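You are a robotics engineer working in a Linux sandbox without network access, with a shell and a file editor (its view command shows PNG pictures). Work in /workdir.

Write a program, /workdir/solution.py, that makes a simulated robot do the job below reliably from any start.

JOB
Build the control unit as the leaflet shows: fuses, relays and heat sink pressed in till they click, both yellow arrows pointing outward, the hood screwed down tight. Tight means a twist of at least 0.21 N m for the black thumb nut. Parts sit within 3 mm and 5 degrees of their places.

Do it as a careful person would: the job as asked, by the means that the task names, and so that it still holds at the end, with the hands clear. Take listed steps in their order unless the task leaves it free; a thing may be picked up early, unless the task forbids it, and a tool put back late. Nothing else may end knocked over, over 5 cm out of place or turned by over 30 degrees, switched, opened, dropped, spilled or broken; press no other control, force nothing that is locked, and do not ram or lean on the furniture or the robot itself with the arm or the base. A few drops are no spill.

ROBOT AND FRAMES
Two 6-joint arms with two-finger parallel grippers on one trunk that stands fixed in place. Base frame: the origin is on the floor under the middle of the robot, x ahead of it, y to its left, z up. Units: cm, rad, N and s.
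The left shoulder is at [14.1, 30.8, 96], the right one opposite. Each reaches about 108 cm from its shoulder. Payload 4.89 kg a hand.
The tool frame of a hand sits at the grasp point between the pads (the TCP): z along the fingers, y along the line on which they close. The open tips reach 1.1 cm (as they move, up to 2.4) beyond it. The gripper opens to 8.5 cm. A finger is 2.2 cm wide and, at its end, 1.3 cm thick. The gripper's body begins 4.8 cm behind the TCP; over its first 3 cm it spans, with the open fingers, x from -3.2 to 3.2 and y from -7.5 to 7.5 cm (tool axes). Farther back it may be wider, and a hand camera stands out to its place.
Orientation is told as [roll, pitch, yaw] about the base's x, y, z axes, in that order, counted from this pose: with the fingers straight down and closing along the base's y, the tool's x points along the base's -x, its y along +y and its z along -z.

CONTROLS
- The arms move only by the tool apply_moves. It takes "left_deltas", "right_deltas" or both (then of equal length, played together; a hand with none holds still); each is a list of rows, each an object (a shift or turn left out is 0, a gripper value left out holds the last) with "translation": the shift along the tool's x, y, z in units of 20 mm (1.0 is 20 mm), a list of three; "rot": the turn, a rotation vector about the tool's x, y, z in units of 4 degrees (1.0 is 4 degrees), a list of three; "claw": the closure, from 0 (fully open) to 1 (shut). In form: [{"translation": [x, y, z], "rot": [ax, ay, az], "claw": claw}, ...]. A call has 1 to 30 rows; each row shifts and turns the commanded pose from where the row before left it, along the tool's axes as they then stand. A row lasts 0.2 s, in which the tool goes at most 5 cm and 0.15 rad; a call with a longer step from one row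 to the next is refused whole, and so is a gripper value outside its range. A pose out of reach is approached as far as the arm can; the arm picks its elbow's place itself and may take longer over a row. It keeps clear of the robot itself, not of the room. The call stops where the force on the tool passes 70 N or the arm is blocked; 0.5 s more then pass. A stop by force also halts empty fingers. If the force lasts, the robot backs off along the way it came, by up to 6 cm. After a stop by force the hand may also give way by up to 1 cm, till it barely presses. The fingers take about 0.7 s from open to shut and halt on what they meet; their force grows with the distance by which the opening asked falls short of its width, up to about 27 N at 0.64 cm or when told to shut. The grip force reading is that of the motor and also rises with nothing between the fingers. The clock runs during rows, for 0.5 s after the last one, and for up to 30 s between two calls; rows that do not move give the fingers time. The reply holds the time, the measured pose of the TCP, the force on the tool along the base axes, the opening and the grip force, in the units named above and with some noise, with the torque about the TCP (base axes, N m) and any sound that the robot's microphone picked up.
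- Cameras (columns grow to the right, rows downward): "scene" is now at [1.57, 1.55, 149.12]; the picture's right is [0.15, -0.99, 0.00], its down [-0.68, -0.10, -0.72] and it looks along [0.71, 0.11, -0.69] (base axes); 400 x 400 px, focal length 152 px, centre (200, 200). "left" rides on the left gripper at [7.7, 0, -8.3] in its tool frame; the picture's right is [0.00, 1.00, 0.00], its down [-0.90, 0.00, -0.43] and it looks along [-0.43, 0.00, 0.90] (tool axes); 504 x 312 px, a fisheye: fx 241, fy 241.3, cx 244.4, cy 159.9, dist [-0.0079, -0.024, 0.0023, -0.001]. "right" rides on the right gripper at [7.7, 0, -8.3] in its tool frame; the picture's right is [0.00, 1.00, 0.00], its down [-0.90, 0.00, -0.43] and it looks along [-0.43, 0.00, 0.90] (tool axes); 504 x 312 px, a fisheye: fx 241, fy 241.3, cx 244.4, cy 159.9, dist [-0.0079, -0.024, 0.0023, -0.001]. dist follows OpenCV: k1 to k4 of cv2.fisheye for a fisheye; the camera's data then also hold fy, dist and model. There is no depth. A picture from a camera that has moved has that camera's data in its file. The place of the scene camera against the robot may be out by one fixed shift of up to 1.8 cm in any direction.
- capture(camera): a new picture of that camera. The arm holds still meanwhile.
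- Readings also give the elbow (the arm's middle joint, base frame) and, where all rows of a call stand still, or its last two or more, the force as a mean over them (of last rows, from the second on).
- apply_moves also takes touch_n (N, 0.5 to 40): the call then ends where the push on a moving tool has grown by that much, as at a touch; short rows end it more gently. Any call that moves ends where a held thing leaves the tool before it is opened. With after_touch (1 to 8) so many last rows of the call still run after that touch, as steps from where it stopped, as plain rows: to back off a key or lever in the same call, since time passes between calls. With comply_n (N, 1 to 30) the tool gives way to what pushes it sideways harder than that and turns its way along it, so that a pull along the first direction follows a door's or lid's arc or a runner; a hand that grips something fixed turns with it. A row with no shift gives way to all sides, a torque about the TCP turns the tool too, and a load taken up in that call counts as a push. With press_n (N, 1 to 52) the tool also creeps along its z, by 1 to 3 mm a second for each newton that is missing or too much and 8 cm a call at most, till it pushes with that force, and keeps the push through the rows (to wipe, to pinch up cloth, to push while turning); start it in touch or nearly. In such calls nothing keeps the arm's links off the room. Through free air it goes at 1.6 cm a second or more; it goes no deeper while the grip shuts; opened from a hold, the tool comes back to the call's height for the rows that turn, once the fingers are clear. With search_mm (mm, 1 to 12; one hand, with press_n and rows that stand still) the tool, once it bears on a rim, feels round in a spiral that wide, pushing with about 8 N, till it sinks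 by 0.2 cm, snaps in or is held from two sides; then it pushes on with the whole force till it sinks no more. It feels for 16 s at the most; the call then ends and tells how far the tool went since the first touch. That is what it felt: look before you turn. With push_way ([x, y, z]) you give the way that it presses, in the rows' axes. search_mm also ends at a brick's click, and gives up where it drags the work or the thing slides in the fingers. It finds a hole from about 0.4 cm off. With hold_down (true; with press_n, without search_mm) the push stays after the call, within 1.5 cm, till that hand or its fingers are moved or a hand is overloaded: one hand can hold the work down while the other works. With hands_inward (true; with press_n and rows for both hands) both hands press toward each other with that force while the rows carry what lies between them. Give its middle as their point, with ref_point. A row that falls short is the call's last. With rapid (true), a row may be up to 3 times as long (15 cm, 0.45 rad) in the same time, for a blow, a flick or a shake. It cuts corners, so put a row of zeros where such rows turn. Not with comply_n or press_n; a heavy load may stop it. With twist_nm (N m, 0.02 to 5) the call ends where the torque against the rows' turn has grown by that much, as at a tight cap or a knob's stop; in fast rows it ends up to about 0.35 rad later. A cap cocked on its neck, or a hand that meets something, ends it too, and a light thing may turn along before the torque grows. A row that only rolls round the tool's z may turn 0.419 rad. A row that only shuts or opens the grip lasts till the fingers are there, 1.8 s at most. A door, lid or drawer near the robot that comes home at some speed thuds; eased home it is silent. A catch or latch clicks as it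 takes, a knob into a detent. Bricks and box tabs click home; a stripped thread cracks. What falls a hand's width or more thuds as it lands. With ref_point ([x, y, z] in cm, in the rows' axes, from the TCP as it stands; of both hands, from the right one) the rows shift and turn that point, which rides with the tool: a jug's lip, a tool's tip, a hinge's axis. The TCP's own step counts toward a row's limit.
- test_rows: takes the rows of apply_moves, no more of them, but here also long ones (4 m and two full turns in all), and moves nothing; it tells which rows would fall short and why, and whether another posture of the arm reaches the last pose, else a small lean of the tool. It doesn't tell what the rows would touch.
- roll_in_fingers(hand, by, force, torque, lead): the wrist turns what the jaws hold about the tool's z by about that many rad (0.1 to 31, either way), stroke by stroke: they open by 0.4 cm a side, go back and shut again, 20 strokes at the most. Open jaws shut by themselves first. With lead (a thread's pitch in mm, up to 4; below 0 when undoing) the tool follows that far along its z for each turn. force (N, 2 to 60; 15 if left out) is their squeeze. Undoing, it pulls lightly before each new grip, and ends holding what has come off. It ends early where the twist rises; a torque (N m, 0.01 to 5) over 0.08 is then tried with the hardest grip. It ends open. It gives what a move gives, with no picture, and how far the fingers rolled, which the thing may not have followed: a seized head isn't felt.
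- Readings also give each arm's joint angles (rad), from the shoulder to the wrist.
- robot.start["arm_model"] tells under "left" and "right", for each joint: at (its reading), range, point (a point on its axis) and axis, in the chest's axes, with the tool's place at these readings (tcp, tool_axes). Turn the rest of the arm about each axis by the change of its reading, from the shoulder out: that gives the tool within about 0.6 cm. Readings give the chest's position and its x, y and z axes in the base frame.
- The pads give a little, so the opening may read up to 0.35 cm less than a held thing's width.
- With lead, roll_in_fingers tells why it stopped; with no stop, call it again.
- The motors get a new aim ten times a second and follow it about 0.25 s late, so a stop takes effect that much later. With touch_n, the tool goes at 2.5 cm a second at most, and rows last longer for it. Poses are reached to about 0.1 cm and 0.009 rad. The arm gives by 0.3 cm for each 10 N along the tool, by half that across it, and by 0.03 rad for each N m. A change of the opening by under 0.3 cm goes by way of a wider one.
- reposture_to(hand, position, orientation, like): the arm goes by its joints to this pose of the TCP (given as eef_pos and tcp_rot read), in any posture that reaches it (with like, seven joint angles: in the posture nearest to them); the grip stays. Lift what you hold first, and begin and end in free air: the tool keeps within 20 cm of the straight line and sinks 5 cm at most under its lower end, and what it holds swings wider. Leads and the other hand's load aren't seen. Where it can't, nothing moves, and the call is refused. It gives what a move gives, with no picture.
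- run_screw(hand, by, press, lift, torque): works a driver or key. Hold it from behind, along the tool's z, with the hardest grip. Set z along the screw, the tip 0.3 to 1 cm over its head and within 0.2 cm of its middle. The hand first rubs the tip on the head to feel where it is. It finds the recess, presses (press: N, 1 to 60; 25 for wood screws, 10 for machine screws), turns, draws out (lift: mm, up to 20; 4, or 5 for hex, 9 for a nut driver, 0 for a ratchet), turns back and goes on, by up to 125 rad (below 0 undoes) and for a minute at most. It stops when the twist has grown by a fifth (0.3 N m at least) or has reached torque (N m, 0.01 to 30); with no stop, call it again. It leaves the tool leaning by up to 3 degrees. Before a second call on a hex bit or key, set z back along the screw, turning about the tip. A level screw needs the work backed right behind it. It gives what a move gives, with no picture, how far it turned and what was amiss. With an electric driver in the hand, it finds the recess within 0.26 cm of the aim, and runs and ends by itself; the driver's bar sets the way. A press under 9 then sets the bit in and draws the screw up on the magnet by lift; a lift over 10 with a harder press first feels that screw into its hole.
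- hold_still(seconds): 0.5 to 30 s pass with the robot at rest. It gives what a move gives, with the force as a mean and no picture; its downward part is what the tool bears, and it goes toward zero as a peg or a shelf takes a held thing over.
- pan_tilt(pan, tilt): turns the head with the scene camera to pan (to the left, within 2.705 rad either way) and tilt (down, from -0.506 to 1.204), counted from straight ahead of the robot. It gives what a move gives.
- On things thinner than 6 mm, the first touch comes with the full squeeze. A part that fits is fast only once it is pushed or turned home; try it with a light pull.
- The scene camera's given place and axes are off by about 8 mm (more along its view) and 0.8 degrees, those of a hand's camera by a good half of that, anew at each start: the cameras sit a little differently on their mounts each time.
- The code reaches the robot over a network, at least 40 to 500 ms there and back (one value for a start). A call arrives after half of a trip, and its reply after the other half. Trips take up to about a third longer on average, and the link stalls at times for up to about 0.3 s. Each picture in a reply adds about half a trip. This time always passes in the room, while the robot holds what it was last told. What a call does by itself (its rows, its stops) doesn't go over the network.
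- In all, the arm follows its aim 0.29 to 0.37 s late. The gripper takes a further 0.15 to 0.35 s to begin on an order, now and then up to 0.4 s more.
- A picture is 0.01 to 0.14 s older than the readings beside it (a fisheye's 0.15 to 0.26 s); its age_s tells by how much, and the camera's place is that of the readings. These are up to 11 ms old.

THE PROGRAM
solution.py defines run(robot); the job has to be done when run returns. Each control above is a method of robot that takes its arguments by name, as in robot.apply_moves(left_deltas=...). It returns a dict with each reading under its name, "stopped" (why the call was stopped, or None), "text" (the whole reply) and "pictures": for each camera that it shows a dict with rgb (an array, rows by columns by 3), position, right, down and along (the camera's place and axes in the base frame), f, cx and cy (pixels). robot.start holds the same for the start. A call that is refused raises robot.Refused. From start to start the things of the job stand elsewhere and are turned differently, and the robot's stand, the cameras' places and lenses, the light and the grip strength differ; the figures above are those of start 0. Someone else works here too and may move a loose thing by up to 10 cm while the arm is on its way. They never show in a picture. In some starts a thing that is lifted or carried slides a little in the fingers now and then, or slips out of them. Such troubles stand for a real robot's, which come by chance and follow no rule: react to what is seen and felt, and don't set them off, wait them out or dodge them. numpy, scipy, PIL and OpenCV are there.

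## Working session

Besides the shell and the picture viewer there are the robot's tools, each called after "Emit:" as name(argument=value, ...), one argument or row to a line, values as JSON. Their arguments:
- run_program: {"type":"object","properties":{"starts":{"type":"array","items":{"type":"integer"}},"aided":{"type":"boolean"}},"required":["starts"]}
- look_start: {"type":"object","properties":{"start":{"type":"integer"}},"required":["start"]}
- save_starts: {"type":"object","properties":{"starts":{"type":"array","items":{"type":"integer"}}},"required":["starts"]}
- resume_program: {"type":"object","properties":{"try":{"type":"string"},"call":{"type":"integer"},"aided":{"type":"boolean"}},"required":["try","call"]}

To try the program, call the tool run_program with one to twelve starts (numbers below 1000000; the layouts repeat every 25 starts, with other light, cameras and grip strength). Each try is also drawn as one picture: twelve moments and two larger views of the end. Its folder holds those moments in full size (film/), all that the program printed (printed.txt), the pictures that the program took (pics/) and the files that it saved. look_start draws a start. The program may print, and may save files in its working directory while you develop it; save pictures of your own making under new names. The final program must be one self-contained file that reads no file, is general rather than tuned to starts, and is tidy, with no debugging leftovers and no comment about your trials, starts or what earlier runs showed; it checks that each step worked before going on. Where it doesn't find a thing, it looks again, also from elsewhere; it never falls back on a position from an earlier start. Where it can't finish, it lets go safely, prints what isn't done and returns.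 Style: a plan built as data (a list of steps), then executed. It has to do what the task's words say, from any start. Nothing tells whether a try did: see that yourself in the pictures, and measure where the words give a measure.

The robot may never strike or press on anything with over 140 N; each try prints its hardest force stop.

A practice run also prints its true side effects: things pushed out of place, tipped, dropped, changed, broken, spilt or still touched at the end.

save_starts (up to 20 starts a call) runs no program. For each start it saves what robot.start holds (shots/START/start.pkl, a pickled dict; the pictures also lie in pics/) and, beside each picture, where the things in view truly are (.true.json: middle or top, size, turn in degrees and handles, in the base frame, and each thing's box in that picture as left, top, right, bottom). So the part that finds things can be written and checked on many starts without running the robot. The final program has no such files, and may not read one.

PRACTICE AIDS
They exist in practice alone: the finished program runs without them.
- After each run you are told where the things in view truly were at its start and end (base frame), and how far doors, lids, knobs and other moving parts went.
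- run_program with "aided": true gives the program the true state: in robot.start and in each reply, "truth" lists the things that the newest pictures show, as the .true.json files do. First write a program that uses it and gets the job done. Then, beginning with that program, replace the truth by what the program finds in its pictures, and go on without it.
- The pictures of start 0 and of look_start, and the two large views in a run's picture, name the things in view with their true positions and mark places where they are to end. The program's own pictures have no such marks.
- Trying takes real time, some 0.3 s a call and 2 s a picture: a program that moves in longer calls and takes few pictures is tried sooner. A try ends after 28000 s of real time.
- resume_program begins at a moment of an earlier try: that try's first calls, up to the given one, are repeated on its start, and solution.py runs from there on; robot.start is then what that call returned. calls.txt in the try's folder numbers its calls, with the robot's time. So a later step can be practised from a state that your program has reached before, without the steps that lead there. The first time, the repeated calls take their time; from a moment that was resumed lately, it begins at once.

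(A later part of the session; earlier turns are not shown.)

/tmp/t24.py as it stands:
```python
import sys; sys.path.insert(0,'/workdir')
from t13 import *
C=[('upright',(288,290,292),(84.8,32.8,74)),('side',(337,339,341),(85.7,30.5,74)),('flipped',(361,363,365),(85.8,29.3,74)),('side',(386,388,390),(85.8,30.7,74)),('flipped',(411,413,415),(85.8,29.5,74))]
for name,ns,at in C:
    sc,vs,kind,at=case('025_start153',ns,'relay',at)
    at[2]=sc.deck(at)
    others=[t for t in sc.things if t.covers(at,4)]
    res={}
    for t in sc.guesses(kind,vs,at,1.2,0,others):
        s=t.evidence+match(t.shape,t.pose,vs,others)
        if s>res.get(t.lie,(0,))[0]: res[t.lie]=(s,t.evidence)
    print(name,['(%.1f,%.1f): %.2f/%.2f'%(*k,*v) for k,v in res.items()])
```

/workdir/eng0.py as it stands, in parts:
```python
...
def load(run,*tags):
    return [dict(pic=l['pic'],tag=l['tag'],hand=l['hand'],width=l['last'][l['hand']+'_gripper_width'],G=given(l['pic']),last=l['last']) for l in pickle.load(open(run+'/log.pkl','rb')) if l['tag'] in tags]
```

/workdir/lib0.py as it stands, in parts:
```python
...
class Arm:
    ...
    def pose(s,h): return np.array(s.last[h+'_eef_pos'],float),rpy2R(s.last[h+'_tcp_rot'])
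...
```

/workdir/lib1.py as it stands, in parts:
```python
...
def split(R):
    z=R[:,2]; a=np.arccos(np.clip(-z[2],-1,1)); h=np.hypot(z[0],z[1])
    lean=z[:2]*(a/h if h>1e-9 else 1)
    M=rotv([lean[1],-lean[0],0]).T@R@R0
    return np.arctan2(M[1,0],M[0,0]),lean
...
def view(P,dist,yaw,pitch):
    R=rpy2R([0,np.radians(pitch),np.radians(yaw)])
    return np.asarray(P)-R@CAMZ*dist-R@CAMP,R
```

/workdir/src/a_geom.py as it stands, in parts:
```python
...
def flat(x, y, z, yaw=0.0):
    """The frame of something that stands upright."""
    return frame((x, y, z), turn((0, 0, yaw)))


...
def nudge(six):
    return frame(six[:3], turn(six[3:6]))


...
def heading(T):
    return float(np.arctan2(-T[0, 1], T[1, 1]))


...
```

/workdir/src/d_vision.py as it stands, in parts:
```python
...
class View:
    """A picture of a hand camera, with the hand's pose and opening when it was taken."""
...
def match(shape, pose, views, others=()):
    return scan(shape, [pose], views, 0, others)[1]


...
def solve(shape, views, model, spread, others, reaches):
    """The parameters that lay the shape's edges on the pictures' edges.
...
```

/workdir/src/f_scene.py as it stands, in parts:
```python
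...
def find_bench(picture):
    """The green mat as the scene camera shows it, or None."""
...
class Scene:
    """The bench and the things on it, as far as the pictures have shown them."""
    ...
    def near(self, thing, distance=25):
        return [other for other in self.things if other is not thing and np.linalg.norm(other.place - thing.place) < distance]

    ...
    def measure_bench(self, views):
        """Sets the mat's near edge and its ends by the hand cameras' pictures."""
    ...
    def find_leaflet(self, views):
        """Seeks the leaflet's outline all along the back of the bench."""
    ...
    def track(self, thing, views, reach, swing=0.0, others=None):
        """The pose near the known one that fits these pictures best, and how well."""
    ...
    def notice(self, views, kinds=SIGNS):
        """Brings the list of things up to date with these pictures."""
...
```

View /tmp/m183.png

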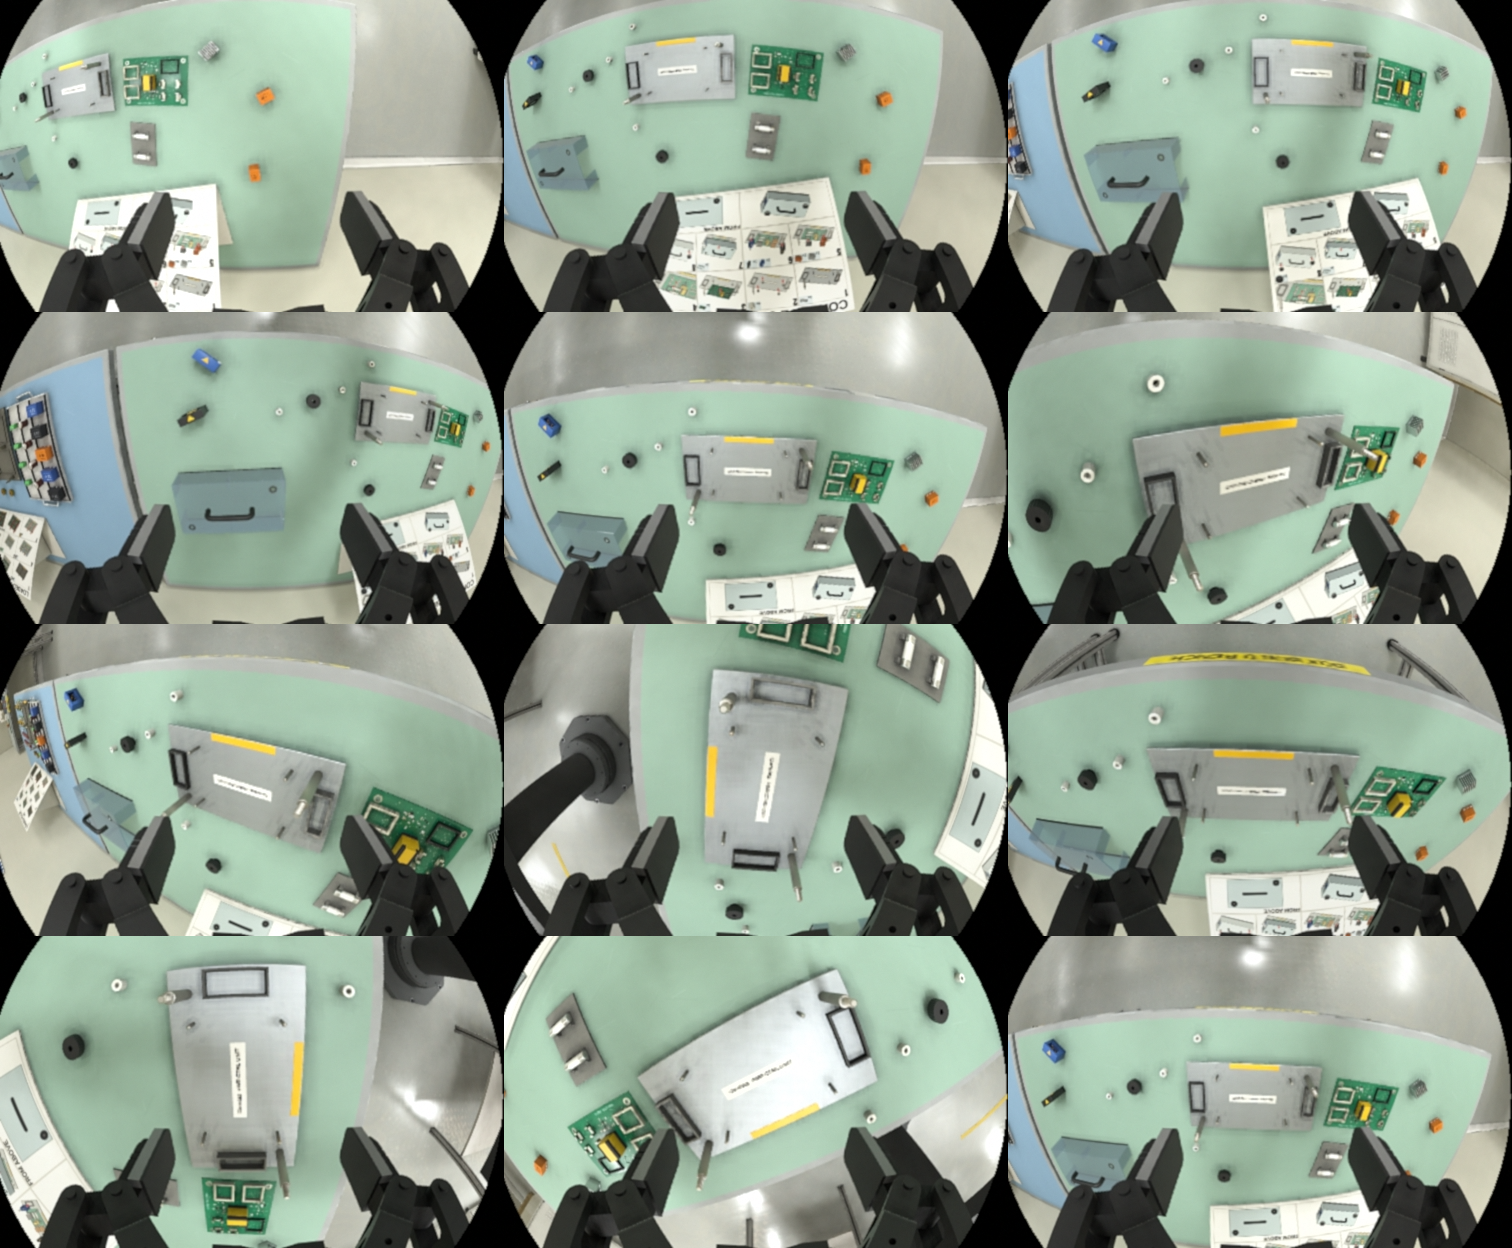

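```bash
cd /workdir && sed -n 420,632p solution.py; sed -n 645,682p solution.py; sed -n 801,830p solution.py
```

```text
# ---------------------------------------------------------------- pictures

COARSE, FINE = (12, 10, 8, 6, 4, 3, 2, 1.5), (3, 2, 1.5)        # pixels within which edges are sought, round by round


def camera_frame(picture):
    u, _, v = np.linalg.svd(np.array([picture["right"], picture["down"], picture["along"]]).T)
    return frame(picture["position"], u @ v)


def sample(image, uv):
    return cv2.remap(image, np.ascontiguousarray(uv, np.float32), None, cv2.INTER_LINEAR)


def doubled(normals):
    """These directions with their angles doubled, so that opposite ones count as the same."""
    return np.c_[normals[:, 0] ** 2 - normals[:, 1] ** 2, 2 * normals[:, 0] * normals[:, 1]]


class View:
    """A picture of a hand camera, with the hand's pose and opening when it was taken."""

    def __init__(self, arm, picture):
        self.arm, self.data, self.opening = arm, picture, arm.opening
        self.given = camera_frame(picture)
        self.tool = self.given @ inv(CAMERA_MOUNT)
        self.image = cv2.GaussianBlur(np.asarray(picture["rgb"], np.float32), (0, 0), 0.6)
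        self.centre = np.array([picture["cx"], picture["cy"]])
        self.focus = np.array([picture["f"], picture["fy"]])
        self.colours = None
        self.wiped = None             # where the edges of known things have been taken out

    @property
    def camera(self):
        return self.given @ self.arm.lens

    def _stretch(self, angle):
        return np.polyval([*self.data["dist"][::-1], 1], angle ** 2)

    def project(self, points, camera=None):
        q = put(inv(self.camera if camera is None else camera), points)
        off_axis = np.maximum(np.hypot(q[..., 0], q[..., 1]), 1e-9)
        angle = np.minimum(np.arctan2(off_axis, q[..., 2]), 1.5)
        return self.centre + self.focus * q[..., :2] * (angle * self._stretch(angle) / off_axis)[..., None]

    def rays(self, uv):
        plane = (np.asarray(uv, float) - self.centre) / self.focus
        angle = bent = np.maximum(np.linalg.norm(plane, axis=-1, keepdims=True), 1e-9)
        for _ in range(6):
            angle = bent / self._stretch(angle)
        return np.concatenate([plane * np.sin(angle) / bent, np.cos(angle)], -1) @ self.camera[:3, :3].T

    def on_level(self, uv, z):
        rays, eye = self.rays(uv), self.camera[:3, 3]
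        return eye + rays * (z - eye[2]) / np.minimum(rays[..., 2:], -1e-3)

    def scale(self, point):
        """Pixels to the cm at that point."""
        return self.focus[0] / np.linalg.norm(point - self.camera[:3, 3])

    def inside(self, uv):
        return (np.linalg.norm(uv - self.centre, axis=-1) < 232) & (uv[..., 1] > 4) & (uv[..., 1] < len(self.image) - 6)

    def hidden(self, points, others=(), grow=0.15):
        """Which points the fingers, made thicker by grow, or other things cover."""
        eye, back = self.camera[:3, 3], inv(self.tool)
        covered = finger_shape(round(self.opening * 10)).hides(put(back, points), put(back, eye), grow)
        rays = (points - eye) / np.linalg.norm(points - eye, axis=1, keepdims=True)
        for thing in others:
            way = thing.place - eye
            passing = ~covered & (way @ way - (rays @ way) ** 2 < thing.shape.extent @ thing.shape.extent)
            if passing.any():
                back = inv(thing.pose)
                covered[passing] = thing.shape.hides(put(back, points[passing]), put(back, eye), -0.02)
        return covered

    def grid(self, step):
        rows, columns = self.image.shape[:2]
        return np.stack(np.meshgrid(np.arange(0, columns, step), np.arange(0, rows, step)), -1) + (step - 1) / 2

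    def enlarge(self, mask):
        return cv2.resize(mask.astype(np.uint8), self.image.shape[1::-1], interpolation=cv2.INTER_NEAREST) > 0

    def directions(self):
        """For each pixel, the doubled angle of the colour gradient, scaled by how surely there is an edge."""
        gx, gy = (cv2.Sobel(self.image, cv2.CV_32F, i, 1 - i, scale=1 / 8) for i in (1, 0))
        xx, yy, xy = (gx * gx).sum(2), (gy * gy).sum(2), (gx * gy).sum(2)
        floor = cv2.GaussianBlur(xx + yy, (0, 0), 2.0) * 0.5 + 20
        return np.dstack([xx - yy, 2 * xy]) / (xx + yy + floor)[..., None]

    def blurred(self):
        return cv2.GaussianBlur(self.directions, (0, 0), 1.0)

    def edges(self):
        return np.linalg.norm(self.directions, axis=2) > 0.4

    def edge_offsets(self, uv, normals, reach):
        """How far along each normal the nearest clear edge lies, and how much to trust it."""
        steps = np.arange(-reach - 1, reach + 1.01, 0.5)
        line = uv[:, None] + normals[:, None] * steps[:, None]
        profile = sum(sample(self.image, line + side * normals[:, None, ::-1] * (1, -1)) for side in (-0.7, 0, 0.7)) / 3
        slope = np.linalg.norm(profile[:, 2:] - profile[:, :-2], axis=2)
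        before, peak, after, steps = slope[:, :-2], slope[:, 1:-1], slope[:, 2:], steps[2:-2]
        merit = np.where((peak >= before) & (peak > after), peak * np.exp(-0.5 * (steps / (0.6 * reach)) ** 2), 0)
        best = np.arange(len(uv)), merit.argmax(1)
        before, peak, after = before[best], peak[best], after[best]
        offsets = steps[best[1]] + 0.25 * (before - after) / np.minimum(before - 2 * peak + after, -1e-6)
        found = merit[best] > 0
        return np.where(found, offsets, 0), np.clip((peak - 3) / 15, 0, 1) * found


def visible_edges(shape, pose, view, others=(), spacing=0.0):
    """The shape's edge points that this view shows, with their pixels and normals in the picture."""
    eye = put(inv(pose), view.camera[:3, 3])
    stride = max(1, int(spacing / shape.gap / view.scale(pose[:3, 3])))
    points, tangents = (part[::stride] for part in shape.edges(eye))
    uv = view.project(put(pose, points))
    along = view.project(put(pose, points + 0.01 * tangents)) - uv
    length = np.linalg.norm(along, axis=1)
    keep = view.inside(uv) & (length > 0.0025 * view.scale(pose[:3, 3]))
    if keep.any():
        keep[keep] = ~shape.hides(points[keep], eye) & ~view.hidden(put(pose, points[keep]), others)
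    keep = np.flatnonzero(keep)
    if spacing:
        keep = keep[np.unique(uv[keep] // (0.8 * spacing) @ (1, 1000), return_index=True)[1]]
    return points[keep], uv[keep], along[keep, ::-1] * (1, -1) / length[keep, None]


def scan(shape, poses, views, reach, others=(), grain=1):
    """Of these poses, each shifted level by up to reach in steps of grain pixels, the best matching one and its match (0 to 1)."""
    pixels = reach * max(view.scale(poses[0][:3, 3]) for view in views)
    tiles = int(pixels / 22) + 1
    count = int(np.ceil(pixels / tiles / grain))
    shifts = np.float32(list(itertools.product(np.arange(-count, count + 1) / max(count, 1) * reach / tiles, repeat=2)))
    middles = (2 * np.arange(tiles) + 1 - tiles) * reach / tiles
    fields = [view.directions if grain == 1 else view.blurred for view in views]
    best = -np.inf, poses[0], 0.0
    for x, y, pose in itertools.product(middles, middles, poses):
        pose = frame((x, y, 0)) @ pose
        total, seen = np.zeros(len(shifts)), 6
        for view, field in zip(views, fields):
            points, uv, normals = visible_edges(shape, pose, view, others, spacing=2.5 * grain)
            if len(points):
                drift = (view.project(put(pose, points) + 0.1 * np.eye(3)[:2, None]) - uv) * 10
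                found = sample(field, np.float32(uv) + np.tensordot(shifts, np.float32(drift), 1))
                total += found.reshape(len(shifts), -1) @ np.float32(doubled(normals)).ravel()
                seen += len(points)
        if total.max() / seen ** 0.5 > best[0]:
            best = total.max() / seen ** 0.5, frame((*shifts[total.argmax()], 0)) @ pose, total.max() / seen
    return best[1:]


def match(shape, pose, views, others=()):
    return scan(shape, [pose], views, 0, others)[1]


def conviction(shape, pose, views, others=()):
    """How well the edges match, on all of the shape's sides and on the worse half of them: a chance likeness holds on few only.

    Edges inside the outline count less, and so do those that fall on the edges of known things.
    """
    sums, counts = [], []
    for view in views:
        _, uv, normals = visible_edges(shape, pose, view, others, spacing=1.5)
        if len(uv) > 8:
            outward = normals * np.sign(((uv - uv.mean(0)) * normals).sum(1, keepdims=True))
            sides = (np.arctan2(*outward.T) // (np.pi / 4) % 8).astype(int)
            weights = np.where((uv @ outward.T).max(0) - (uv * outward).sum(1) < 1.5, 1, 0.2)
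            sums += [*np.bincount(sides, weights * (sample(view.directions, uv[None])[0] * doubled(normals)).sum(1))]
            counts += [*np.bincount(sides, weights * (1 - 0.8 * sample(view.wiped, uv[None])[0]))]
    means = np.sort([total / count for total, count in zip(sums, counts) if count > 1.5])
    return (sum(sums) / (sum(counts) + 10) + means[:len(means) // 2].mean()) / 2 if len(means) > 3 * len(views) else 0.0


def solve(shape, views, model, spread, others, reaches):
    """The parameters that lay the shape's edges on the pictures' edges.

    model(x, view) gives the thing's pose and the camera's; spread is how far each parameter may be from zero.
    """
    spread = np.asarray(spread, float)
    x, free = np.zeros(len(spread)), np.flatnonzero(spread)
    prior = spread[free] ** -2
    for reach in reaches:
        misses, slopes, trusts = [np.zeros(0)], [np.zeros((0, len(free)))], [np.zeros(0)]
        for view in views:
            pose, camera = model(x, view)
            points, uv, normals = visible_edges(shape, view.camera @ inv(camera) @ pose, view, others)
            if len(points):
                offsets, trust = view.edge_offsets(uv, normals, reach)
                varied = [model(x + 1e-4 * np.eye(len(x))[i], view) for i in free]
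                slopes.append(np.stack([((view.project(put(T, points), C) - uv) * normals).sum(1) for T, C in varied], 1) / 1e-4)
                misses.append(-offsets)
                trusts.append(trust)
        miss, slope, trust = np.concatenate(misses), np.vstack(slopes), np.concatenate(trusts)
        step = np.zeros(len(free))
        for _ in range(10):
            weight = trust / (1 + ((miss + slope @ step) / max(0.35, reach / 5)) ** 2) ** 1.5 / 0.5 ** 2
            step = -np.linalg.solve(slope.T @ (slope * weight[:, None]) + np.diag(prior), slope.T @ (weight * miss) + prior * x[free])
        x[free] += step
    return x


def refine(shape, pose, views, spread, others=(), reaches=FINE):
    """The pose fitted to the pictures; spread holds for shifts and turns along its own axes."""
    return pose @ nudge(solve(shape, views, lambda x, view: (pose @ nudge(x), view.camera), spread, others, reaches))


# ---------------------------------------------------------------- the arms
class Arm:
    """One arm: its reach, its moves and its camera."""

    def __init__(self, robot, side):
        self.robot, self.side = robot, side
        model = robot.start["arm_model"][side]
        joints = np.array(model["point"]) + robot.start["chest position"]
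        axes = np.array(model["axis"])
        tcp = np.array(model["tcp"]) + robot.start["chest position"]
        self.shoulder = joints[0]
        self.span = sum(np.linalg.norm(np.cross(joints[b] - joints[a], axes[1])) for a, b in ((1, 3), (3, 4)))
        self.sidestep = (joints[5] - joints[0]) @ axes[1]
        self.wrist_link = abs((joints[6] - joints[5]) @ axes[5])
        self.hand_length = abs((tcp - joints[5]) @ axes[6])
        self.lens = np.eye(4)             # the camera's true place against its given one
        self.calibrated = False
        self.bias = np.zeros(6)           # from the readings to the pose that the pictures give
        self.sounds = ""
        self.snags = []                   # tool poses in which a grasp has failed
        self.load = None                  # the thing in the fingers,
        self.hold, self.width = None, 0   # its pose in the tool frame and its width between the pads
        self.note(robot.start)

    def note(self, reply):
        self.reply = reply
        axes = Rotation.from_euler("xyz", reply[self.side + "_tcp_rot"]).as_matrix() @ DOWN
        self.read_pose = frame(reply[self.side + "_eef_pos"], axes)
        self.pose = frame(self.read_pose[:3, 3] + self.bias[:3], turn(self.bias[3:]) @ axes)
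        self.opening = reply[self.side + "_gripper_width"]
        self.force = np.array(reply[self.side + "_wrist_force"])
        return self.listen(reply)

    def listen(self, reply):
        self.sounds += " " + str(reply.get("heard") or "")
        return reply

    @property
    def load_pose(self):
    def look(self):
        view = View(self, self.listen(self.robot.capture(camera=self.side))["pictures"][self.side])
        self.bias += 0.3 * (pose_error(self.read_pose, view.tool) - self.bias)
        self.pose = view.tool
        return view


# ---------------------------------------------------------------- what lies where

BENCH_HEIGHT = 74.0          # a first guess; the calibration measures it
FUSE_ON_REST = 1.26

# How a thing shows on the mat: its colour, the least and greatest patch of it in cm2, the height of that patch's middle,
# the pixels to the cm that it takes to tell it, and the least edge match. Large things come first.
Sign = collections.namedtuple("Sign", "colour least most height scale match")

SIGNS = {
    "chassis": Sign("grey", 120, 420, 0.6, 3.5, 0.33),
    "hood": Sign("smoke", 110, 520, 4.0, 3.5, 0.28),
    "board": Sign("green", 50, 200, 0.2, 3.5, 0.33),
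    "rest": Sign("grey", 30, 90, 0.2, 3.5, 0.33),
    "inlet": Sign("blue", 4, 30, 1.9, 4.0, 0.38),
    "relay": Sign("orange", 2.5, 17, 1.4, 4.0, 0.38),
    "fan": Sign("black", 4, 40, 2.7, 4.5, 0.42),
    "nut": Sign("black", 2.5, 12, 1.3, 4.0, 0.42),
    "fuse": Sign("white", 1.0, 5.5, 0.9, 7.5, 0.29),
    "sink": Sign("metal", 2.5, 18, 1.8, 8.8, 0.42),
    "spacer": Sign("white", 0.25, 3.2, 1.0, 6.0, 0.28),
}
LARGE = ("chassis", "hood", "board", "rest")
```

```bash
cd /workdir && sed -n 277,288p solution.py; sed -n 831,1130p solution.py; cat t24.py | head -60; cat dev.py | head -60
```

```text
def chassis_shape():
    shape = Shape(0.3).block(0, 0, 22.5, 12.5, 0, PLATE_TOP).rect(0, 0, 22.5, 12.52, PLATE_TOP)
    shape.rect(0, 0, 8.03, 1.42, PLATE_TOP).rect(0, -5.79, 8.0, 0.95, PLATE_TOP)
    for x, y in STUDS:
        shape.rod((x, y, PLATE_TOP), 0.19, 2.1, rims=())
    for x, y in PILLARS:
        shape.rod((x, y, PLATE_TOP), 0.49, 5.52).rod((x, y, 6.15), 0.29, 1.65, rims=(1,))
    socket(shape, FAN_POCKET, 2.17, 5.66, PLATE_TOP, 1.72)
    socket(shape, INLET_POCKET, 2.62, 5.66, PLATE_TOP, 1.56)
    return shape


STRAY_MATCH = 0.23           # the least edge match for a part that may lie anyhow
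PROPS = (0, 0.4, 1.1, 1.8)   # heights above a surface at which a part that is propped up is sought
TILTS = {                    # and the turns about its x and y that are tried then, besides none
    "fuse": [(0, 0.3), (0, -0.3)],
    **{kind: [(0.3, 0), (-0.3, 0), (0, 0.17), (0, -0.17)] for kind in ("board", "hood")},
}


def tint_of(image):
    """How much greener than red, and than blue, each pixel is (logarithms)."""
    logs = np.log(image + 8)
    return logs[..., 1:2] - logs[..., [0, 2]]


def patches(mask, close=3):
    closed = cv2.morphologyEx(mask.astype(np.uint8), cv2.MORPH_CLOSE, np.ones((close, close)))
    count, labels, stats, middles = cv2.connectedComponentsWithStats(closed)
    return [(stats[i, cv2.CC_STAT_AREA], middles[i], labels, i) for i in range(1, count) if stats[i, cv2.CC_STAT_AREA] > 3]


def rectangle_of(points, z):
    """The frame (x along it, y away from the robot) and the size of the least rectangle round these points."""
    middle, size, angle = cv2.minAreaRect(points[:, :2].astype(np.float32))
    yaw = np.radians(angle) + (np.pi / 2 if size[0] < size[1] else 0)
    return flat(*middle, z, yaw if unit(yaw + np.pi / 2) @ middle > 0 else yaw + np.pi), np.sort(size)[::-1]


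def find_bench(picture):
    """The green mat as the scene camera shows it, or None."""
    image = cv2.GaussianBlur(np.asarray(picture["rgb"], np.float32), (0, 0), 1.0)
    rows, columns = np.indices(image.shape[:2])
    camera = camera_frame(picture)
    rays = np.dstack([columns - picture["cx"], rows - picture["cy"], np.full(rows.shape, picture["f"])]) @ camera[:3, :3].T
    ground = camera[:2, 3] + rays[..., :2] * (BENCH_HEIGHT - camera[2, 3]) / np.minimum(rays[..., 2:], -0.1)
    near = (np.linalg.norm(ground, axis=2) < 160) & (image[..., 1] > 50)
    tint = tint_of(image)
    tint -= np.median(tint[near], 0)
    green = near & (tint @ (1, 0.7) > 0.12) & (tint[..., 0] > 0.05) & (tint[..., 1] > -0.01)
    if green.sum() < 800:
        return None
    mat = near & (np.linalg.norm(tint - np.median(tint[green], 0), axis=2) < 0.075)
    pieces = patches(cv2.morphologyEx(mat.astype(np.uint8), cv2.MORPH_OPEN, np.ones((3, 3))), 1)
    largest = max([area for area, *_ in pieces], default=0)
    if largest < 500:
        return None
    return rectangle_of(ground[np.isin(pieces[0][2], [i for area, _, _, i in pieces if area > 0.08 * largest])], BENCH_HEIGHT)


def silhouette(view, thing, grow=0):
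    points = thing.shape.edges(put(inv(thing.pose), view.camera[:3, 3]))[0]
    mask = np.zeros(view.image.shape[:2], np.uint8)
    cv2.fillConvexPoly(mask, cv2.convexHull(np.round(view.project(put(thing.pose, points))).astype(np.int32)), 1)
    return cv2.dilate(mask, np.ones((2 * grow + 1, 2 * grow + 1))) > 0


def arrow_way(view, thing):
    """Above zero where the yellow arrow on top points along the thing's x, below zero where against it, else 0."""
    x, y = np.meshgrid(np.linspace(-1, 1, 41) * thing.shape.extent[0], np.linspace(-1.2, 1.2, 25))
    points = put(thing.pose, np.stack([x, y, np.full(x.shape, thing.shape.extent[2])], -1))
    colour = np.log(sample(view.image, view.project(points)) + 8)
    warmth = colour[..., 0] - colour[..., 2]
    yellow = warmth > (np.percentile(warmth, 97) + max(np.percentile(warmth, 30), 0)) / 2
    if np.percentile(warmth, 97) < 0.4 or view.hidden(points[yellow], ()).any():
        return 0
    off = x[yellow] - x[yellow].mean()
    skew = (off ** 3).mean() / (off ** 2).mean() ** 1.5
    return skew if abs(skew) > 0.15 else 0


class Scene:
    """The bench and the things on it, as far as the pictures have shown them."""

    def __init__(self, bench, size):
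        self.bench, self.size = bench, size
        self.level = BENCH_HEIGHT
        self.things = []
        self.last_seen = {}           # for each kind, where one was lost from sight

    def all(self, kind):
        return [thing for thing in self.things if thing.kind == kind]

    def loose(self, kind):
        return [thing for thing in self.all(kind) if not thing.fitted]

    def lacks(self, kind):
        return len(self.all(kind)) < STOCK[kind]

    def surest(self, kind):
        """The loose things of this kind, less the doubtful ones where there are too many."""
        spare = max(0, len(self.all(kind)) - STOCK[kind])
        return sorted(self.loose(kind), key=lambda thing: thing.evidence)[spare:]

    def forget(self, thing):
        self.things.remove(thing)
        self.last_seen[thing.kind] = thing.place

    def near(self, thing, distance=25):
        return [other for other in self.things if other is not thing and np.linalg.norm(other.place - thing.place) < distance]

    def inside_bench(self, points):
        """How far these points lie inside the mat's edges."""
        return (self.size / 2 - np.abs(put(inv(self.bench), points)[..., :2])).min(-1)

    def before_wall(self, points):
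        """How far these points lie short of the back of the bench."""
        return self.size[1] / 2 - 4 - put(inv(self.bench), points)[..., 1]

    def clearance(self, balls, ignore=()):
        """The least gap between these balls and any thing or the wall; the mat itself is left to the caller."""
        middles, radii = balls[:, :3], balls[:, 3]
        gap = (self.before_wall(middles) - radii).min()
        for thing in self.things:
            if thing not in ignore:
                local = put(inv(thing.pose), middles)
                close = np.linalg.norm(np.maximum(np.abs(local) - thing.shape.extent, 0), axis=1) - radii < min(gap, 4)
                if close.any():
                    gap = min(gap, (thing.shape.distance(local[close]) - radii[close]).min())
        return min(gap, 4)

    def spots(self, covers):
        """Points spread over the mat, but for those under things of these kinds."""
        lines = [np.linspace(2 - half, half - 2, int(half / 2)) for half in self.size / 2]
        points = put(self.bench, [(x, y, 0) for x, y in itertools.product(*lines)])
        covering = [thing for thing in self.things if thing.kind in covers]
        return np.array([(*point[:2], self.deck(point) + 1) for point in points if not any(thing.covers(point) for thing in covering)])

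    def deck(self, point, margin=0.0):
        """The height at which something that falls at this point comes to rest."""
        return max([self.level] + [thing.place[2] + DECKS[thing.kind] for thing in self.things
                                   if thing.kind in DECKS and thing.covers(point, margin)])

    def decks(self, point):
        return {self.deck(point, -1.5), self.deck(point, 1.5)}

    def shown(self, points, view, distance):
        """Which of these points the picture shows well, from no farther than this."""
        uv = view.project(points)
        return ((np.linalg.norm(points - view.camera[:3, 3], axis=1) < distance) & (np.abs(uv - view.centre) < (190, 135)).all(1)
                & ~view.hidden(points, self.things, 1.0))

    def set_level(self, level):
        for thing in self.things:
            thing.pose, thing.detail = raised(thing.pose, level - self.level), 0
        self.level = level

    def colours(self, view):
        """Masks of the colours that matter, judged against the mat in the same picture."""
        if view.colours is None:
            grid = view.grid(3)
            ground = view.on_level(grid, self.level)
            clear = view.inside(grid) & (view.focus[0] / np.linalg.norm(ground - view.camera[:3, 3], axis=2) > 3.2)
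            clear &= ~view.hidden(ground.reshape(-1, 3), (), 0.3).reshape(clear.shape)
            inward = self.inside_bench(ground)
            within, around = view.enlarge(clear & (inward > 0.5)), view.enlarge(clear & (inward > -3))
            tint, light = tint_of(view.image), np.log(view.image + 8).mean(2)
            greenness = tint @ (1, 0.7)
            mat = within & (greenness > 0.1) & (greenness < 0.5) & (view.image[..., 1] > 60)
            if mat.sum() < 500:
                view.colours = collections.defaultdict(lambda: np.zeros_like(mat))
                return view.colours
            usual = np.median(tint[mat & (greenness >= np.median(greenness[mat]))], 0)
            for _ in range(3):
                mat = view.enlarge(clear & (inward > -8)) & (np.linalg.norm(tint - usual, axis=2) < 0.06) & (view.image[..., 1] > 50)
                usual = np.median(tint[mat], 0)
            red, blue = np.moveaxis(usual - tint, 2, 0)
            share = mat.astype(np.float32)
            light -= ((cv2.GaussianBlur(light * share, (0, 0), 10) + 1e-3 * np.median(light[mat]))
                      / (cv2.GaussianBlur(share, (0, 0), 10) + 1e-3))
            grey = (red > 0.075) & (red < 0.26) & (blue > -0.12) & (blue < 0.22)
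            yellow = (red > 0.12) & (red < 0.42) & (blue < -0.3)
            view.colours = {
                "seen": around,
                "mat": mat & (np.abs(light) < 0.3),
                "grey": within & (grey | yellow),
                "metal": within & (red > -0.05) & (red < 0.26) & ((red > 0.05) | (light < -0.2)),
                "white": around & (grey & (light > 0.07) | (view.image.min(2) > 235)),
                "black": around & ((light < -0.55) & (red > -0.07) | (light < -0.35) & (red > 0.075)) & (np.abs(blue) < 0.3),
                "smoke": around & (np.abs(red) < 0.075) & (blue > 0.05) & (blue < 0.22),
                "green": around & (red < -0.1) & (blue < -0.02),
                "blue": around & (blue > 0.33),
                "orange": around & (red > 0.4) & (blue < -0.25),
                "warm": (red > 0.12) & (blue < -0.2),
            }
        return view.colours

    def measure_bench(self, views):
        """Sets the mat's near edge and its ends by the hand cameras' pictures."""
        ground = [view.on_level(np.argwhere(cv2.erode(self.colours(view)["mat"].astype(np.uint8), np.ones((5, 5))))[::7, ::-1], self.level)
                  for view in views]
        ground = put(inv(self.bench), np.vstack(ground))
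        if len(ground) > 1000:
            low, high = np.percentile(ground[:, :2], (0.02, 99.98), axis=0)
            high[1] = self.size[1] / 2
            self.bench, self.size = self.bench @ flat(*(low + high) / 2, 0), high - low + (1, 0)
        for view in views:
            view.colours = None

    def find_leaflet(self, views):
        """Seeks the leaflet's outline all along the back of the bench."""
        shape, (length, depth) = SHAPES["leaflet"], self.size / 2
        places = itertools.product(np.arange(24 - length, length - 20, 7), depth - np.array([16, 23, 30]))
        poses = [self.bench @ flat(x, y, 0, angle) for x, y in places for angle in np.arange(-0.15, 0.16, 0.025)]
        pose = refine(shape, scan(shape, poses, views, 3.5)[0], views, (1, 1, 0, 0, 0, 0.05))
        if match(shape, pose, views) > 0.35:
            self.things.append(Thing("leaflet", pose))

    def locate(self, thing, views, reach, swing, others, grain=1):
        """The best matching of the poses within this reach and this turn of the known one."""
        step = 1.5 * grain / (max(view.scale(thing.place) for view in views) * np.hypot(*thing.shape.extent[:2]))
        count = int(np.ceil(min(swing, thing.period / 2) / step))
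        return scan(thing.shape, turned(thing.pose, np.arange(-count, count + 1) * step), views, reach, others, grain)[0]

    def track(self, thing, views, reach, swing=0.0, others=None):
        """The pose near the known one that fits these pictures best, and how well."""
        others = self.near(thing) if others is None else others
        pose = self.locate(thing, views, reach, swing, others)
        pose = refine(thing.shape, pose, views, (0.3, 0.3, 0, 0, 0, 0.05 if thing.period else 0), others)
        if thing.kind in ARROWED and thing.lie == UPRIGHT and views[0].scale(thing.place) > 9 and arrow_way(views[0], thing.at(pose)) < 0:
            pose = pose @ flat(0, 0, 0, np.pi)
        return pose, match(thing.shape, pose, views, others)

    def shift_unit(self, change):
        for thing in self.things:
            if thing.fitted:
                thing.pose = change @ thing.pose

    def share_in_view(self, thing, view, others):
        corners = put(thing.pose, thing.shape.points[::max(1, len(thing.shape.points) // 40)])
        return np.mean(view.inside(view.project(corners)) & ~view.hidden(corners, others))

    def resting_height(self, kind, place):
        if kind != "fuse":
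            return self.level
        on_rest = any((np.abs(put(inv(rest.pose), place)[:2]) < rest.shape.extent[:2]).all() for rest in self.all("rest"))
        return self.level + (FUSE_ON_REST if on_rest else 0.5)

    def review(self, thing, view, others):
        """Checks a known thing against a picture: measures it anew, or forgets it where it is gone."""
        scale, sign = view.scale(thing.place), SIGNS[thing.kind]
        if scale < sign.scale or self.share_in_view(thing, view, others) < 0.75:
            return
        pose, quality = self.track(thing, [view], *((0.5, 0.04) if thing.detail > 7 else (1.3, 0.1)), others)
        colours, telling = self.colours(view), scale > min(thing.detail, 8)
        patch = silhouette(view, thing.at(pose)) & colours["seen"]
        bare = (colours["mat"] & patch).sum() > 0.85 * patch.sum() > 0
        if quality > (1 if bare else 0.85) * sign.match:
            thing.evidence = max(thing.evidence, quality)
            if telling:
                thing.pose, thing.detail = pose, scale
        elif telling or bare:
            self.forget(thing)

    def discover(self, kind, view, larger):
        """Tries each patch of the kind's colour that no known thing explains."""
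        sign, colours = SIGNS[kind], self.colours(view)
        free, large = colours[sign.colour].copy(), kind in LARGE
        for thing in larger + self.all(kind):
            if free.any() and (kind, thing.kind) != ("fuse", "rest"):
                free &= ~silhouette(view, thing, 3)
        for area, middle, labels, index in patches(free, 7 if large else 3):
            place = view.on_level(middle, self.level + sign.height)
            scale = view.scale(place)
            if scale < sign.scale or not sign.least < area / scale ** 2 < sign.most:
                continue
            thing = Thing(kind, flat(*place[:2], self.resting_height(kind, place)))
            if large:
                outline = rectangle_of(view.on_level(np.argwhere(labels == index)[:, ::-1], place[2]), self.level)[0]
                starts = turned(outline, np.arange(0, thing.period, np.pi) + (np.pi / 2 if kind == "rest" else 0))
                tries = [self.track(thing.at(start), [view], 3.0, 0.25, larger) for start in starts]
            else:
                tries = [self.track(thing, [view], 0.4 + 0.3 * sign.height, np.pi, larger)]
            thing.pose, thing.evidence = max(tries, key=lambda result: result[1])
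            patch, thing.detail = silhouette(view, thing, 1), scale
            inner = ((labels == index) & patch).sum()
            filled = inner > 0.65 * area and inner > (0.2 if sign.colour in ("white", "metal") else 0.35) * patch.sum()
            if thing.evidence > sign.match and filled and (kind not in ARROWED or (colours["warm"] & patch).any()):
                self.add(thing, larger)

    def add(self, thing, larger):
        """Enters a new thing, unless a better known one of the same or a larger kind stands there."""
        for other in self.things[:]:
            if (thing.kind, other.kind) != ("fuse", "rest") and not other.fitted and (other.covers(thing.place) or thing.covers(other.place)):
                if other in larger or other.kind == thing.kind:
                    return
                self.things.remove(other)
        self.things.append(thing)

    def notice(self, views, kinds=SIGNS):
        """Brings the list of things up to date with these pictures."""
        larger = [thing for thing in self.things if thing.fitted or thing.kind not in SIGNS]
        for kind in kinds:
            for view in views:
                for thing in self.loose(kind):
                    self.review(thing, view, larger)
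                if kind not in LARGE or not self.all(kind):
                    self.discover(kind, view, larger)
            larger += self.loose(kind)

    # ------------------------------------------------------------ parts that have gone astray

import re
from t13 import *
def cases(run):
    d=load(run); out=[]
    for l in open('runs/%s/dev.txt'%run):
        m_=re.match(r'\[(\d+) \S+ examine (\w+)\] identify .*array\(\[(.*?)\]\).*TRUE (\[.*?\]) yaw (\S+) tilt (\S+)',l)
        if m_:
            n=int(m_[1]); ns=[x['n'] for x in d['log'] if x['n']<=n and x['tag'].startswith('examine')][-3:]
            out.append((run,ns,m_[2],eval(m_[3]),eval(m_[4]),float(m_[5]),float(m_[6])))
    return out
if __name__=='__main__':
  for run in sys.argv[1:]:
    for run,ns,kind,at,true,yaw,tilt in cases(run):
        if kind not in ('fan','inlet','sink','relay','nut') or np.linalg.norm(np.subtract(at,true)[:2])>1.5: continue
        sc,vs,kind,at=case(run,ns,kind,at)
        others=[t for t in sc.things if t.covers(at,5)]; res=[]
        for t in sc.guesses(kind,vs,np.r_[at[:2],sc.deck(at)],1.2,0,others):
            n=sum(len(visible_edges(t.shape,t.pose,v,others,2.5)[0]) for v in vs)
            res.append((t.evidence+match(t.shape,t.pose,vs,others),t,n,sum(sc.arrow_shown(t,v,others) for v in vs)))
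        res.sort(key=lambda r:-r[0]-0.1*r[3])
        print(run[-3:],ns[-1],kind,'tilt',tilt,'yaw',yaw,' | '.join('(%.0f,%.1f) %.2f n%d a%d y%.0f'%(t.lie.spin/QUARTER,t.lie.tip/QUARTER,s,n,a,np.degrees(heading(t.pose))) for s,t,n,a in res[:4]),flush=True)


# ================= development logging (not part of the final program)
import pickle as _pk, time as _time, traceback as _tb, base64 as _b64, zlib as _zl
np.set_printoptions(precision=3, suppress=True, linewidth=220)
LOG = []; SEEN = {}; STATES = {}
FILL = False
STOP_AT = 99
WALL = 1900; T0 = _time.time(); EXPS = {}
ALLSPOTS = False
NAMES = {'board':'control board','spacer':'white spacer','fan':'cooling fan','inlet':'mains inlet','hood':'clear hood','fuse':'cartridge fuse','relay':'plug-in relay','sink':'heat sink','nut':'black thumb nut','rest':'fuse rest','chassis':'steel chassis','leaflet':'leaflet'}
KIND = {v: k for k, v in NAMES.items()}
def truthing(t):
    k = KIND.get(t['name'])
    if not k: return None
    T = flat(*t['centre'][:2], t['centre'][2] if k == 'fuse' else t['foot_top_z'][0], np.radians(t['yaw']) + (np.pi if k == 'fan' else 0))
    if k == 'leaflet': T = T @ flat(0, -9.65, 0)
    u = Thing(k, T); u.tilt = t.get('tilt', 0); return u
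def _fmt(a):
    if isinstance(a, (float, np.floating)): return '%.3f' % a
    return str(a)
def log(*a):
    t = ' '.join(map(_fmt, a)).replace("the force on the tool changed by as much as was asked; the commanded pose now lies on the row's line, as far along as the tool got", 'TOUCH')
    for side in ('left', 'right'): t = t.replace(side + '_wrist_torque', 'tq').replace(side + '_gripper_width', 'w').replace(side + '_finger_force', 'ff').replace(side + '_mean force', 'mf').replace(' (%s hand)' % side, '')
    LINES.append('[%d %.0fs %s] %s' % (SPY.n, SPY.last.get('clock', 0), SPY.tag, t))
LINES = []; BRAG = []; ONLY = None
def brag(t): BRAG.append(t)
def keep(**k): LOG[-1].setdefault('kept', {}).update(k)
def after_slip(builder, arm, lost):
    log('slipped', arm.load_pose[:3, 3]); FELL.append((lost.kind, arm.load_pose[:3, 3], builder))
FELL = []
def fell_report():
    kind, place, builder = FELL[-1]
    c = [t for t in SPY.truth or [] if KIND.get(t['name']) == kind and np.linalg.norm(t['centre'][:2] - place[:2]) < 14 and not any(k.kind == kind and np.linalg.norm(k.place[:2] - t['centre'][:2]) < 1 for k in builder.scene.things)]
    if c:
        t = min(c, key=lambda t: np.linalg.norm(t['centre'] - place)); FELL.pop()
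        local = put(inv(builder.scene.all('chassis')[0].pose), t['centre'])
        log('fell', t, place, local); brag('fell %s tilt %s' % (local.round(1), t.get('tilt')))
def fell(kind, place):
    c = [t for t in SPY.truth or [] if KIND.get(t['name']) == kind]
    if not c: return ''
    t = min(c, key=lambda t: np.linalg.norm(t['centre'] - place)); return 'TRUE %s yaw %s tilt %s' % (t['centre'], t['yaw'], t.get('tilt'))
DROPS = {}; DROPPED = collections.Counter(); RNG = None
def induce(builder, arm, way, step):
    global RNG
    if RNG is None: RNG = np.random.default_rng(int(abs(builder.scene.level) * 1e6) % 2 ** 31)
    number = max(STATES, default=-1)
    if arm.load and arm.load.kind == 'fuse' and SPY.tag.startswith('seat') and DROPS.get('at') and not DROPPED[number] and number - 5 < len(DROPS['at']) and DROPS['at'][number - 5]:
        DROPPED[number] += 1; x, y, a = DROPS['at'][number - 5]; bd = builder.scene.all('board')[0].pose
        goals = [bd @ flat(x, y, z, np.radians(a + k)) @ inv(arm.hold) for z in np.arange(1.4, 6, 0.3) for k in (0, 180)]
        goal = next(T for T in goals if arm.spare_reach(T) > 1 and builder.gap(arm, T) > 0.35)
        arm.go(*builder.route(arm, goal, step), step=1.2 * step, rest=3)
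        SPY._r.apply_moves(**{arm.side + '_deltas': [{'claw': float(np.clip(1 - (arm.width + 0.4) / 8.5, 0, 1))}, {}, {}]})
        arm.go(raised(arm.pose, 3)); arm.grip(0)
        raise Trouble('DROP fuse')
    if not arm.load or not SPY.tag.startswith('seat') or DROPPED[number] or RNG.random() > DROPS.get(arm.load.kind, 0): return
    DROPPED[number] += 1
    line = [T for leg in zip([arm.pose] + way, way) for T in arm.between(*leg, 1.2 * step)]
    if len(line) < 4: return
    k = int(RNG.integers(1 if RNG.random() < 0.25 and arm.load.kind not in LARGE else max(1, len(line) - 7), len(line) + 1)); arm.go(*line[:k], step=1.3 * step, rest=0)
```

```bash
cd /workdir && cat > t31.py <<'E'
import sys, json, glob, re
from PIL import Image
from solution import *
np.set_printoptions(precision=3, suppress=True, linewidth=200)
class A:
    def __init__(s): s.lens=np.eye(4); s.opening=8.5
def pic(f):
    d=json.load(open(f[:-4]+'.json')); d['rgb']=np.array(Image.open(f).convert('RGB')); return d
def replay(run, verbose=True):
    fs=sorted(glob.glob('runs/%s/pics/*.png'%run)); arms={'left':A(),'right':A()}
    sc=Scene(*find_bench(pic(fs[2]) if 'scene' in fs[2] else pic([f for f in fs if 'scene' in f][0])))
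    fs=[f for f in fs if not f.split('/')[-1].startswith('000') and 'scene' not in f]
    vs=[View(arms['left' if 'left' in f else 'right'],pic(f)) for f in fs[:18]]
    return sc,vs,arms
if __name__=='__main__':
    sc,vs,arms=replay(sys.argv[1])
    sc.measure_bench(vs[:4]); sc.find_leaflet(vs[:4]); sc.notice(vs[:4])
    for t in sc.things: print(t.kind,t.place,np.degrees(heading(t.pose)).round(1),round(t.evidence,2))
    ch=sc.all('chassis')[0]; start=ch.pose; others=sc.near(ch,30); arm=vs[4].arm
    for T in (start,start@flat(0,0,0,np.pi)): print([round(float(sc.track(ch.at(T),[v],1.0,0.05,[])[1]),2) for v in vs[:4]])
    for views in (vs[4:11],vs[11:18]):
        spread=[0.6]*3+[0.01]*3+[1.5,1.5,0.5,0.05]
        x = solve(ch.shape, views, lambda x, view: (start @ flat(*x[6:]), view.given @ nudge(x[:6])), spread, others, COARSE)
        arm.lens,pose=nudge(x[:6]),start@flat(*x[6:])
        print(x,pose[:3,3],match(ch.shape,pose,views,others),[round(float(match(ch.shape,pose,[v],others)),2) for v in views])
E
timeout 300 python t31.py 030_start183; timeout 300 python t31.py 030_start179
```

```text
leaflet [101.197  40.51   74.   ] -81.1 0.0
chassis [73.332 31.97  74.   ] -89.7 0.59
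hood [92.968 -5.375 74.   ] -87.0 0.59
board [74.4   52.993 74.   ] 85.6 0.57
rest [87.849 48.714 74.   ] 83.0 0.64
inlet [64.06  -9.394 74.   ] 141.6 0.44
relay [78.203 74.593 74.   ] -59.8 0.54
relay [94.263 72.762 74.   ] 8.1 0.47
fan [ 74.208 -12.23   74.   ] -157.1 0.47
nut [71.85  10.438 74.   ] -0.0 0.59
nut [91.522 26.783 74.   ] -0.0 0.55
[0.53, 0.59, 0.58, 0.53]
[0.46, 0.52, 0.5, 0.47]
[ 0.21  -0.025  0.205 -0.009 -0.011 -0.004  0.295  0.55  -0.174  0.005] [73.884 31.678 73.826] 0.3438658085612942 [0.54, 0.29, 0.55, 0.21, 0.57, 0.26, 0.04]
[ 0.209 -0.037  0.172 -0.008 -0.012 -0.001  0.319  0.544 -0.221  0.   ] [73.878 31.653 73.779] 0.3415603328440714 [0.55, 0.26, 0.57, 0.19, 0.58, 0.26, 0.05]
leaflet [107.843  37.509  74.   ] -92.1 0.0
chassis [74.849 30.721 74.   ] -89.7 0.52
hood [89.637 -6.784 74.   ] -51.0 0.52
board [71.023 55.704 74.   ] 56.7 0.51
rest [88.382 45.121 74.   ] 55.1 0.63
inlet [68.422 -8.192 74.   ] -45.8 0.46
relay [80.459 67.358 74.   ] 7.6 0.49
relay [87.003 54.335 74.   ] -99.7 0.44
fan [86.764 22.513 74.   ] -24.3 0.47
nut [65.84  -2.402 74.   ] -0.0 0.54
nut [69.769  6.392 74.   ] -0.0 0.6
[0.5, 0.52, 0.51, 0.48]
[0.43, 0.46, 0.47, 0.44]
[ 0.007 -0.043 -0.719 -0.003 -0.001  0.009 -0.237 -0.1    0.046 -0.007] [74.747 30.957 74.046] 0.5965501475618702 [0.51, 0.6, 0.56, 0.61, 0.58, 0.66, 0.6]
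[-0.011  0.598  0.005 -0.006 -0.001 -0.001 -0.315 -0.14   0.08  -0.006] [74.707 31.035 74.08 ] 0.12504225820229883 [0.1, 0.1, 0.1, 0.12, 0.14, 0.12, 0.18]
```

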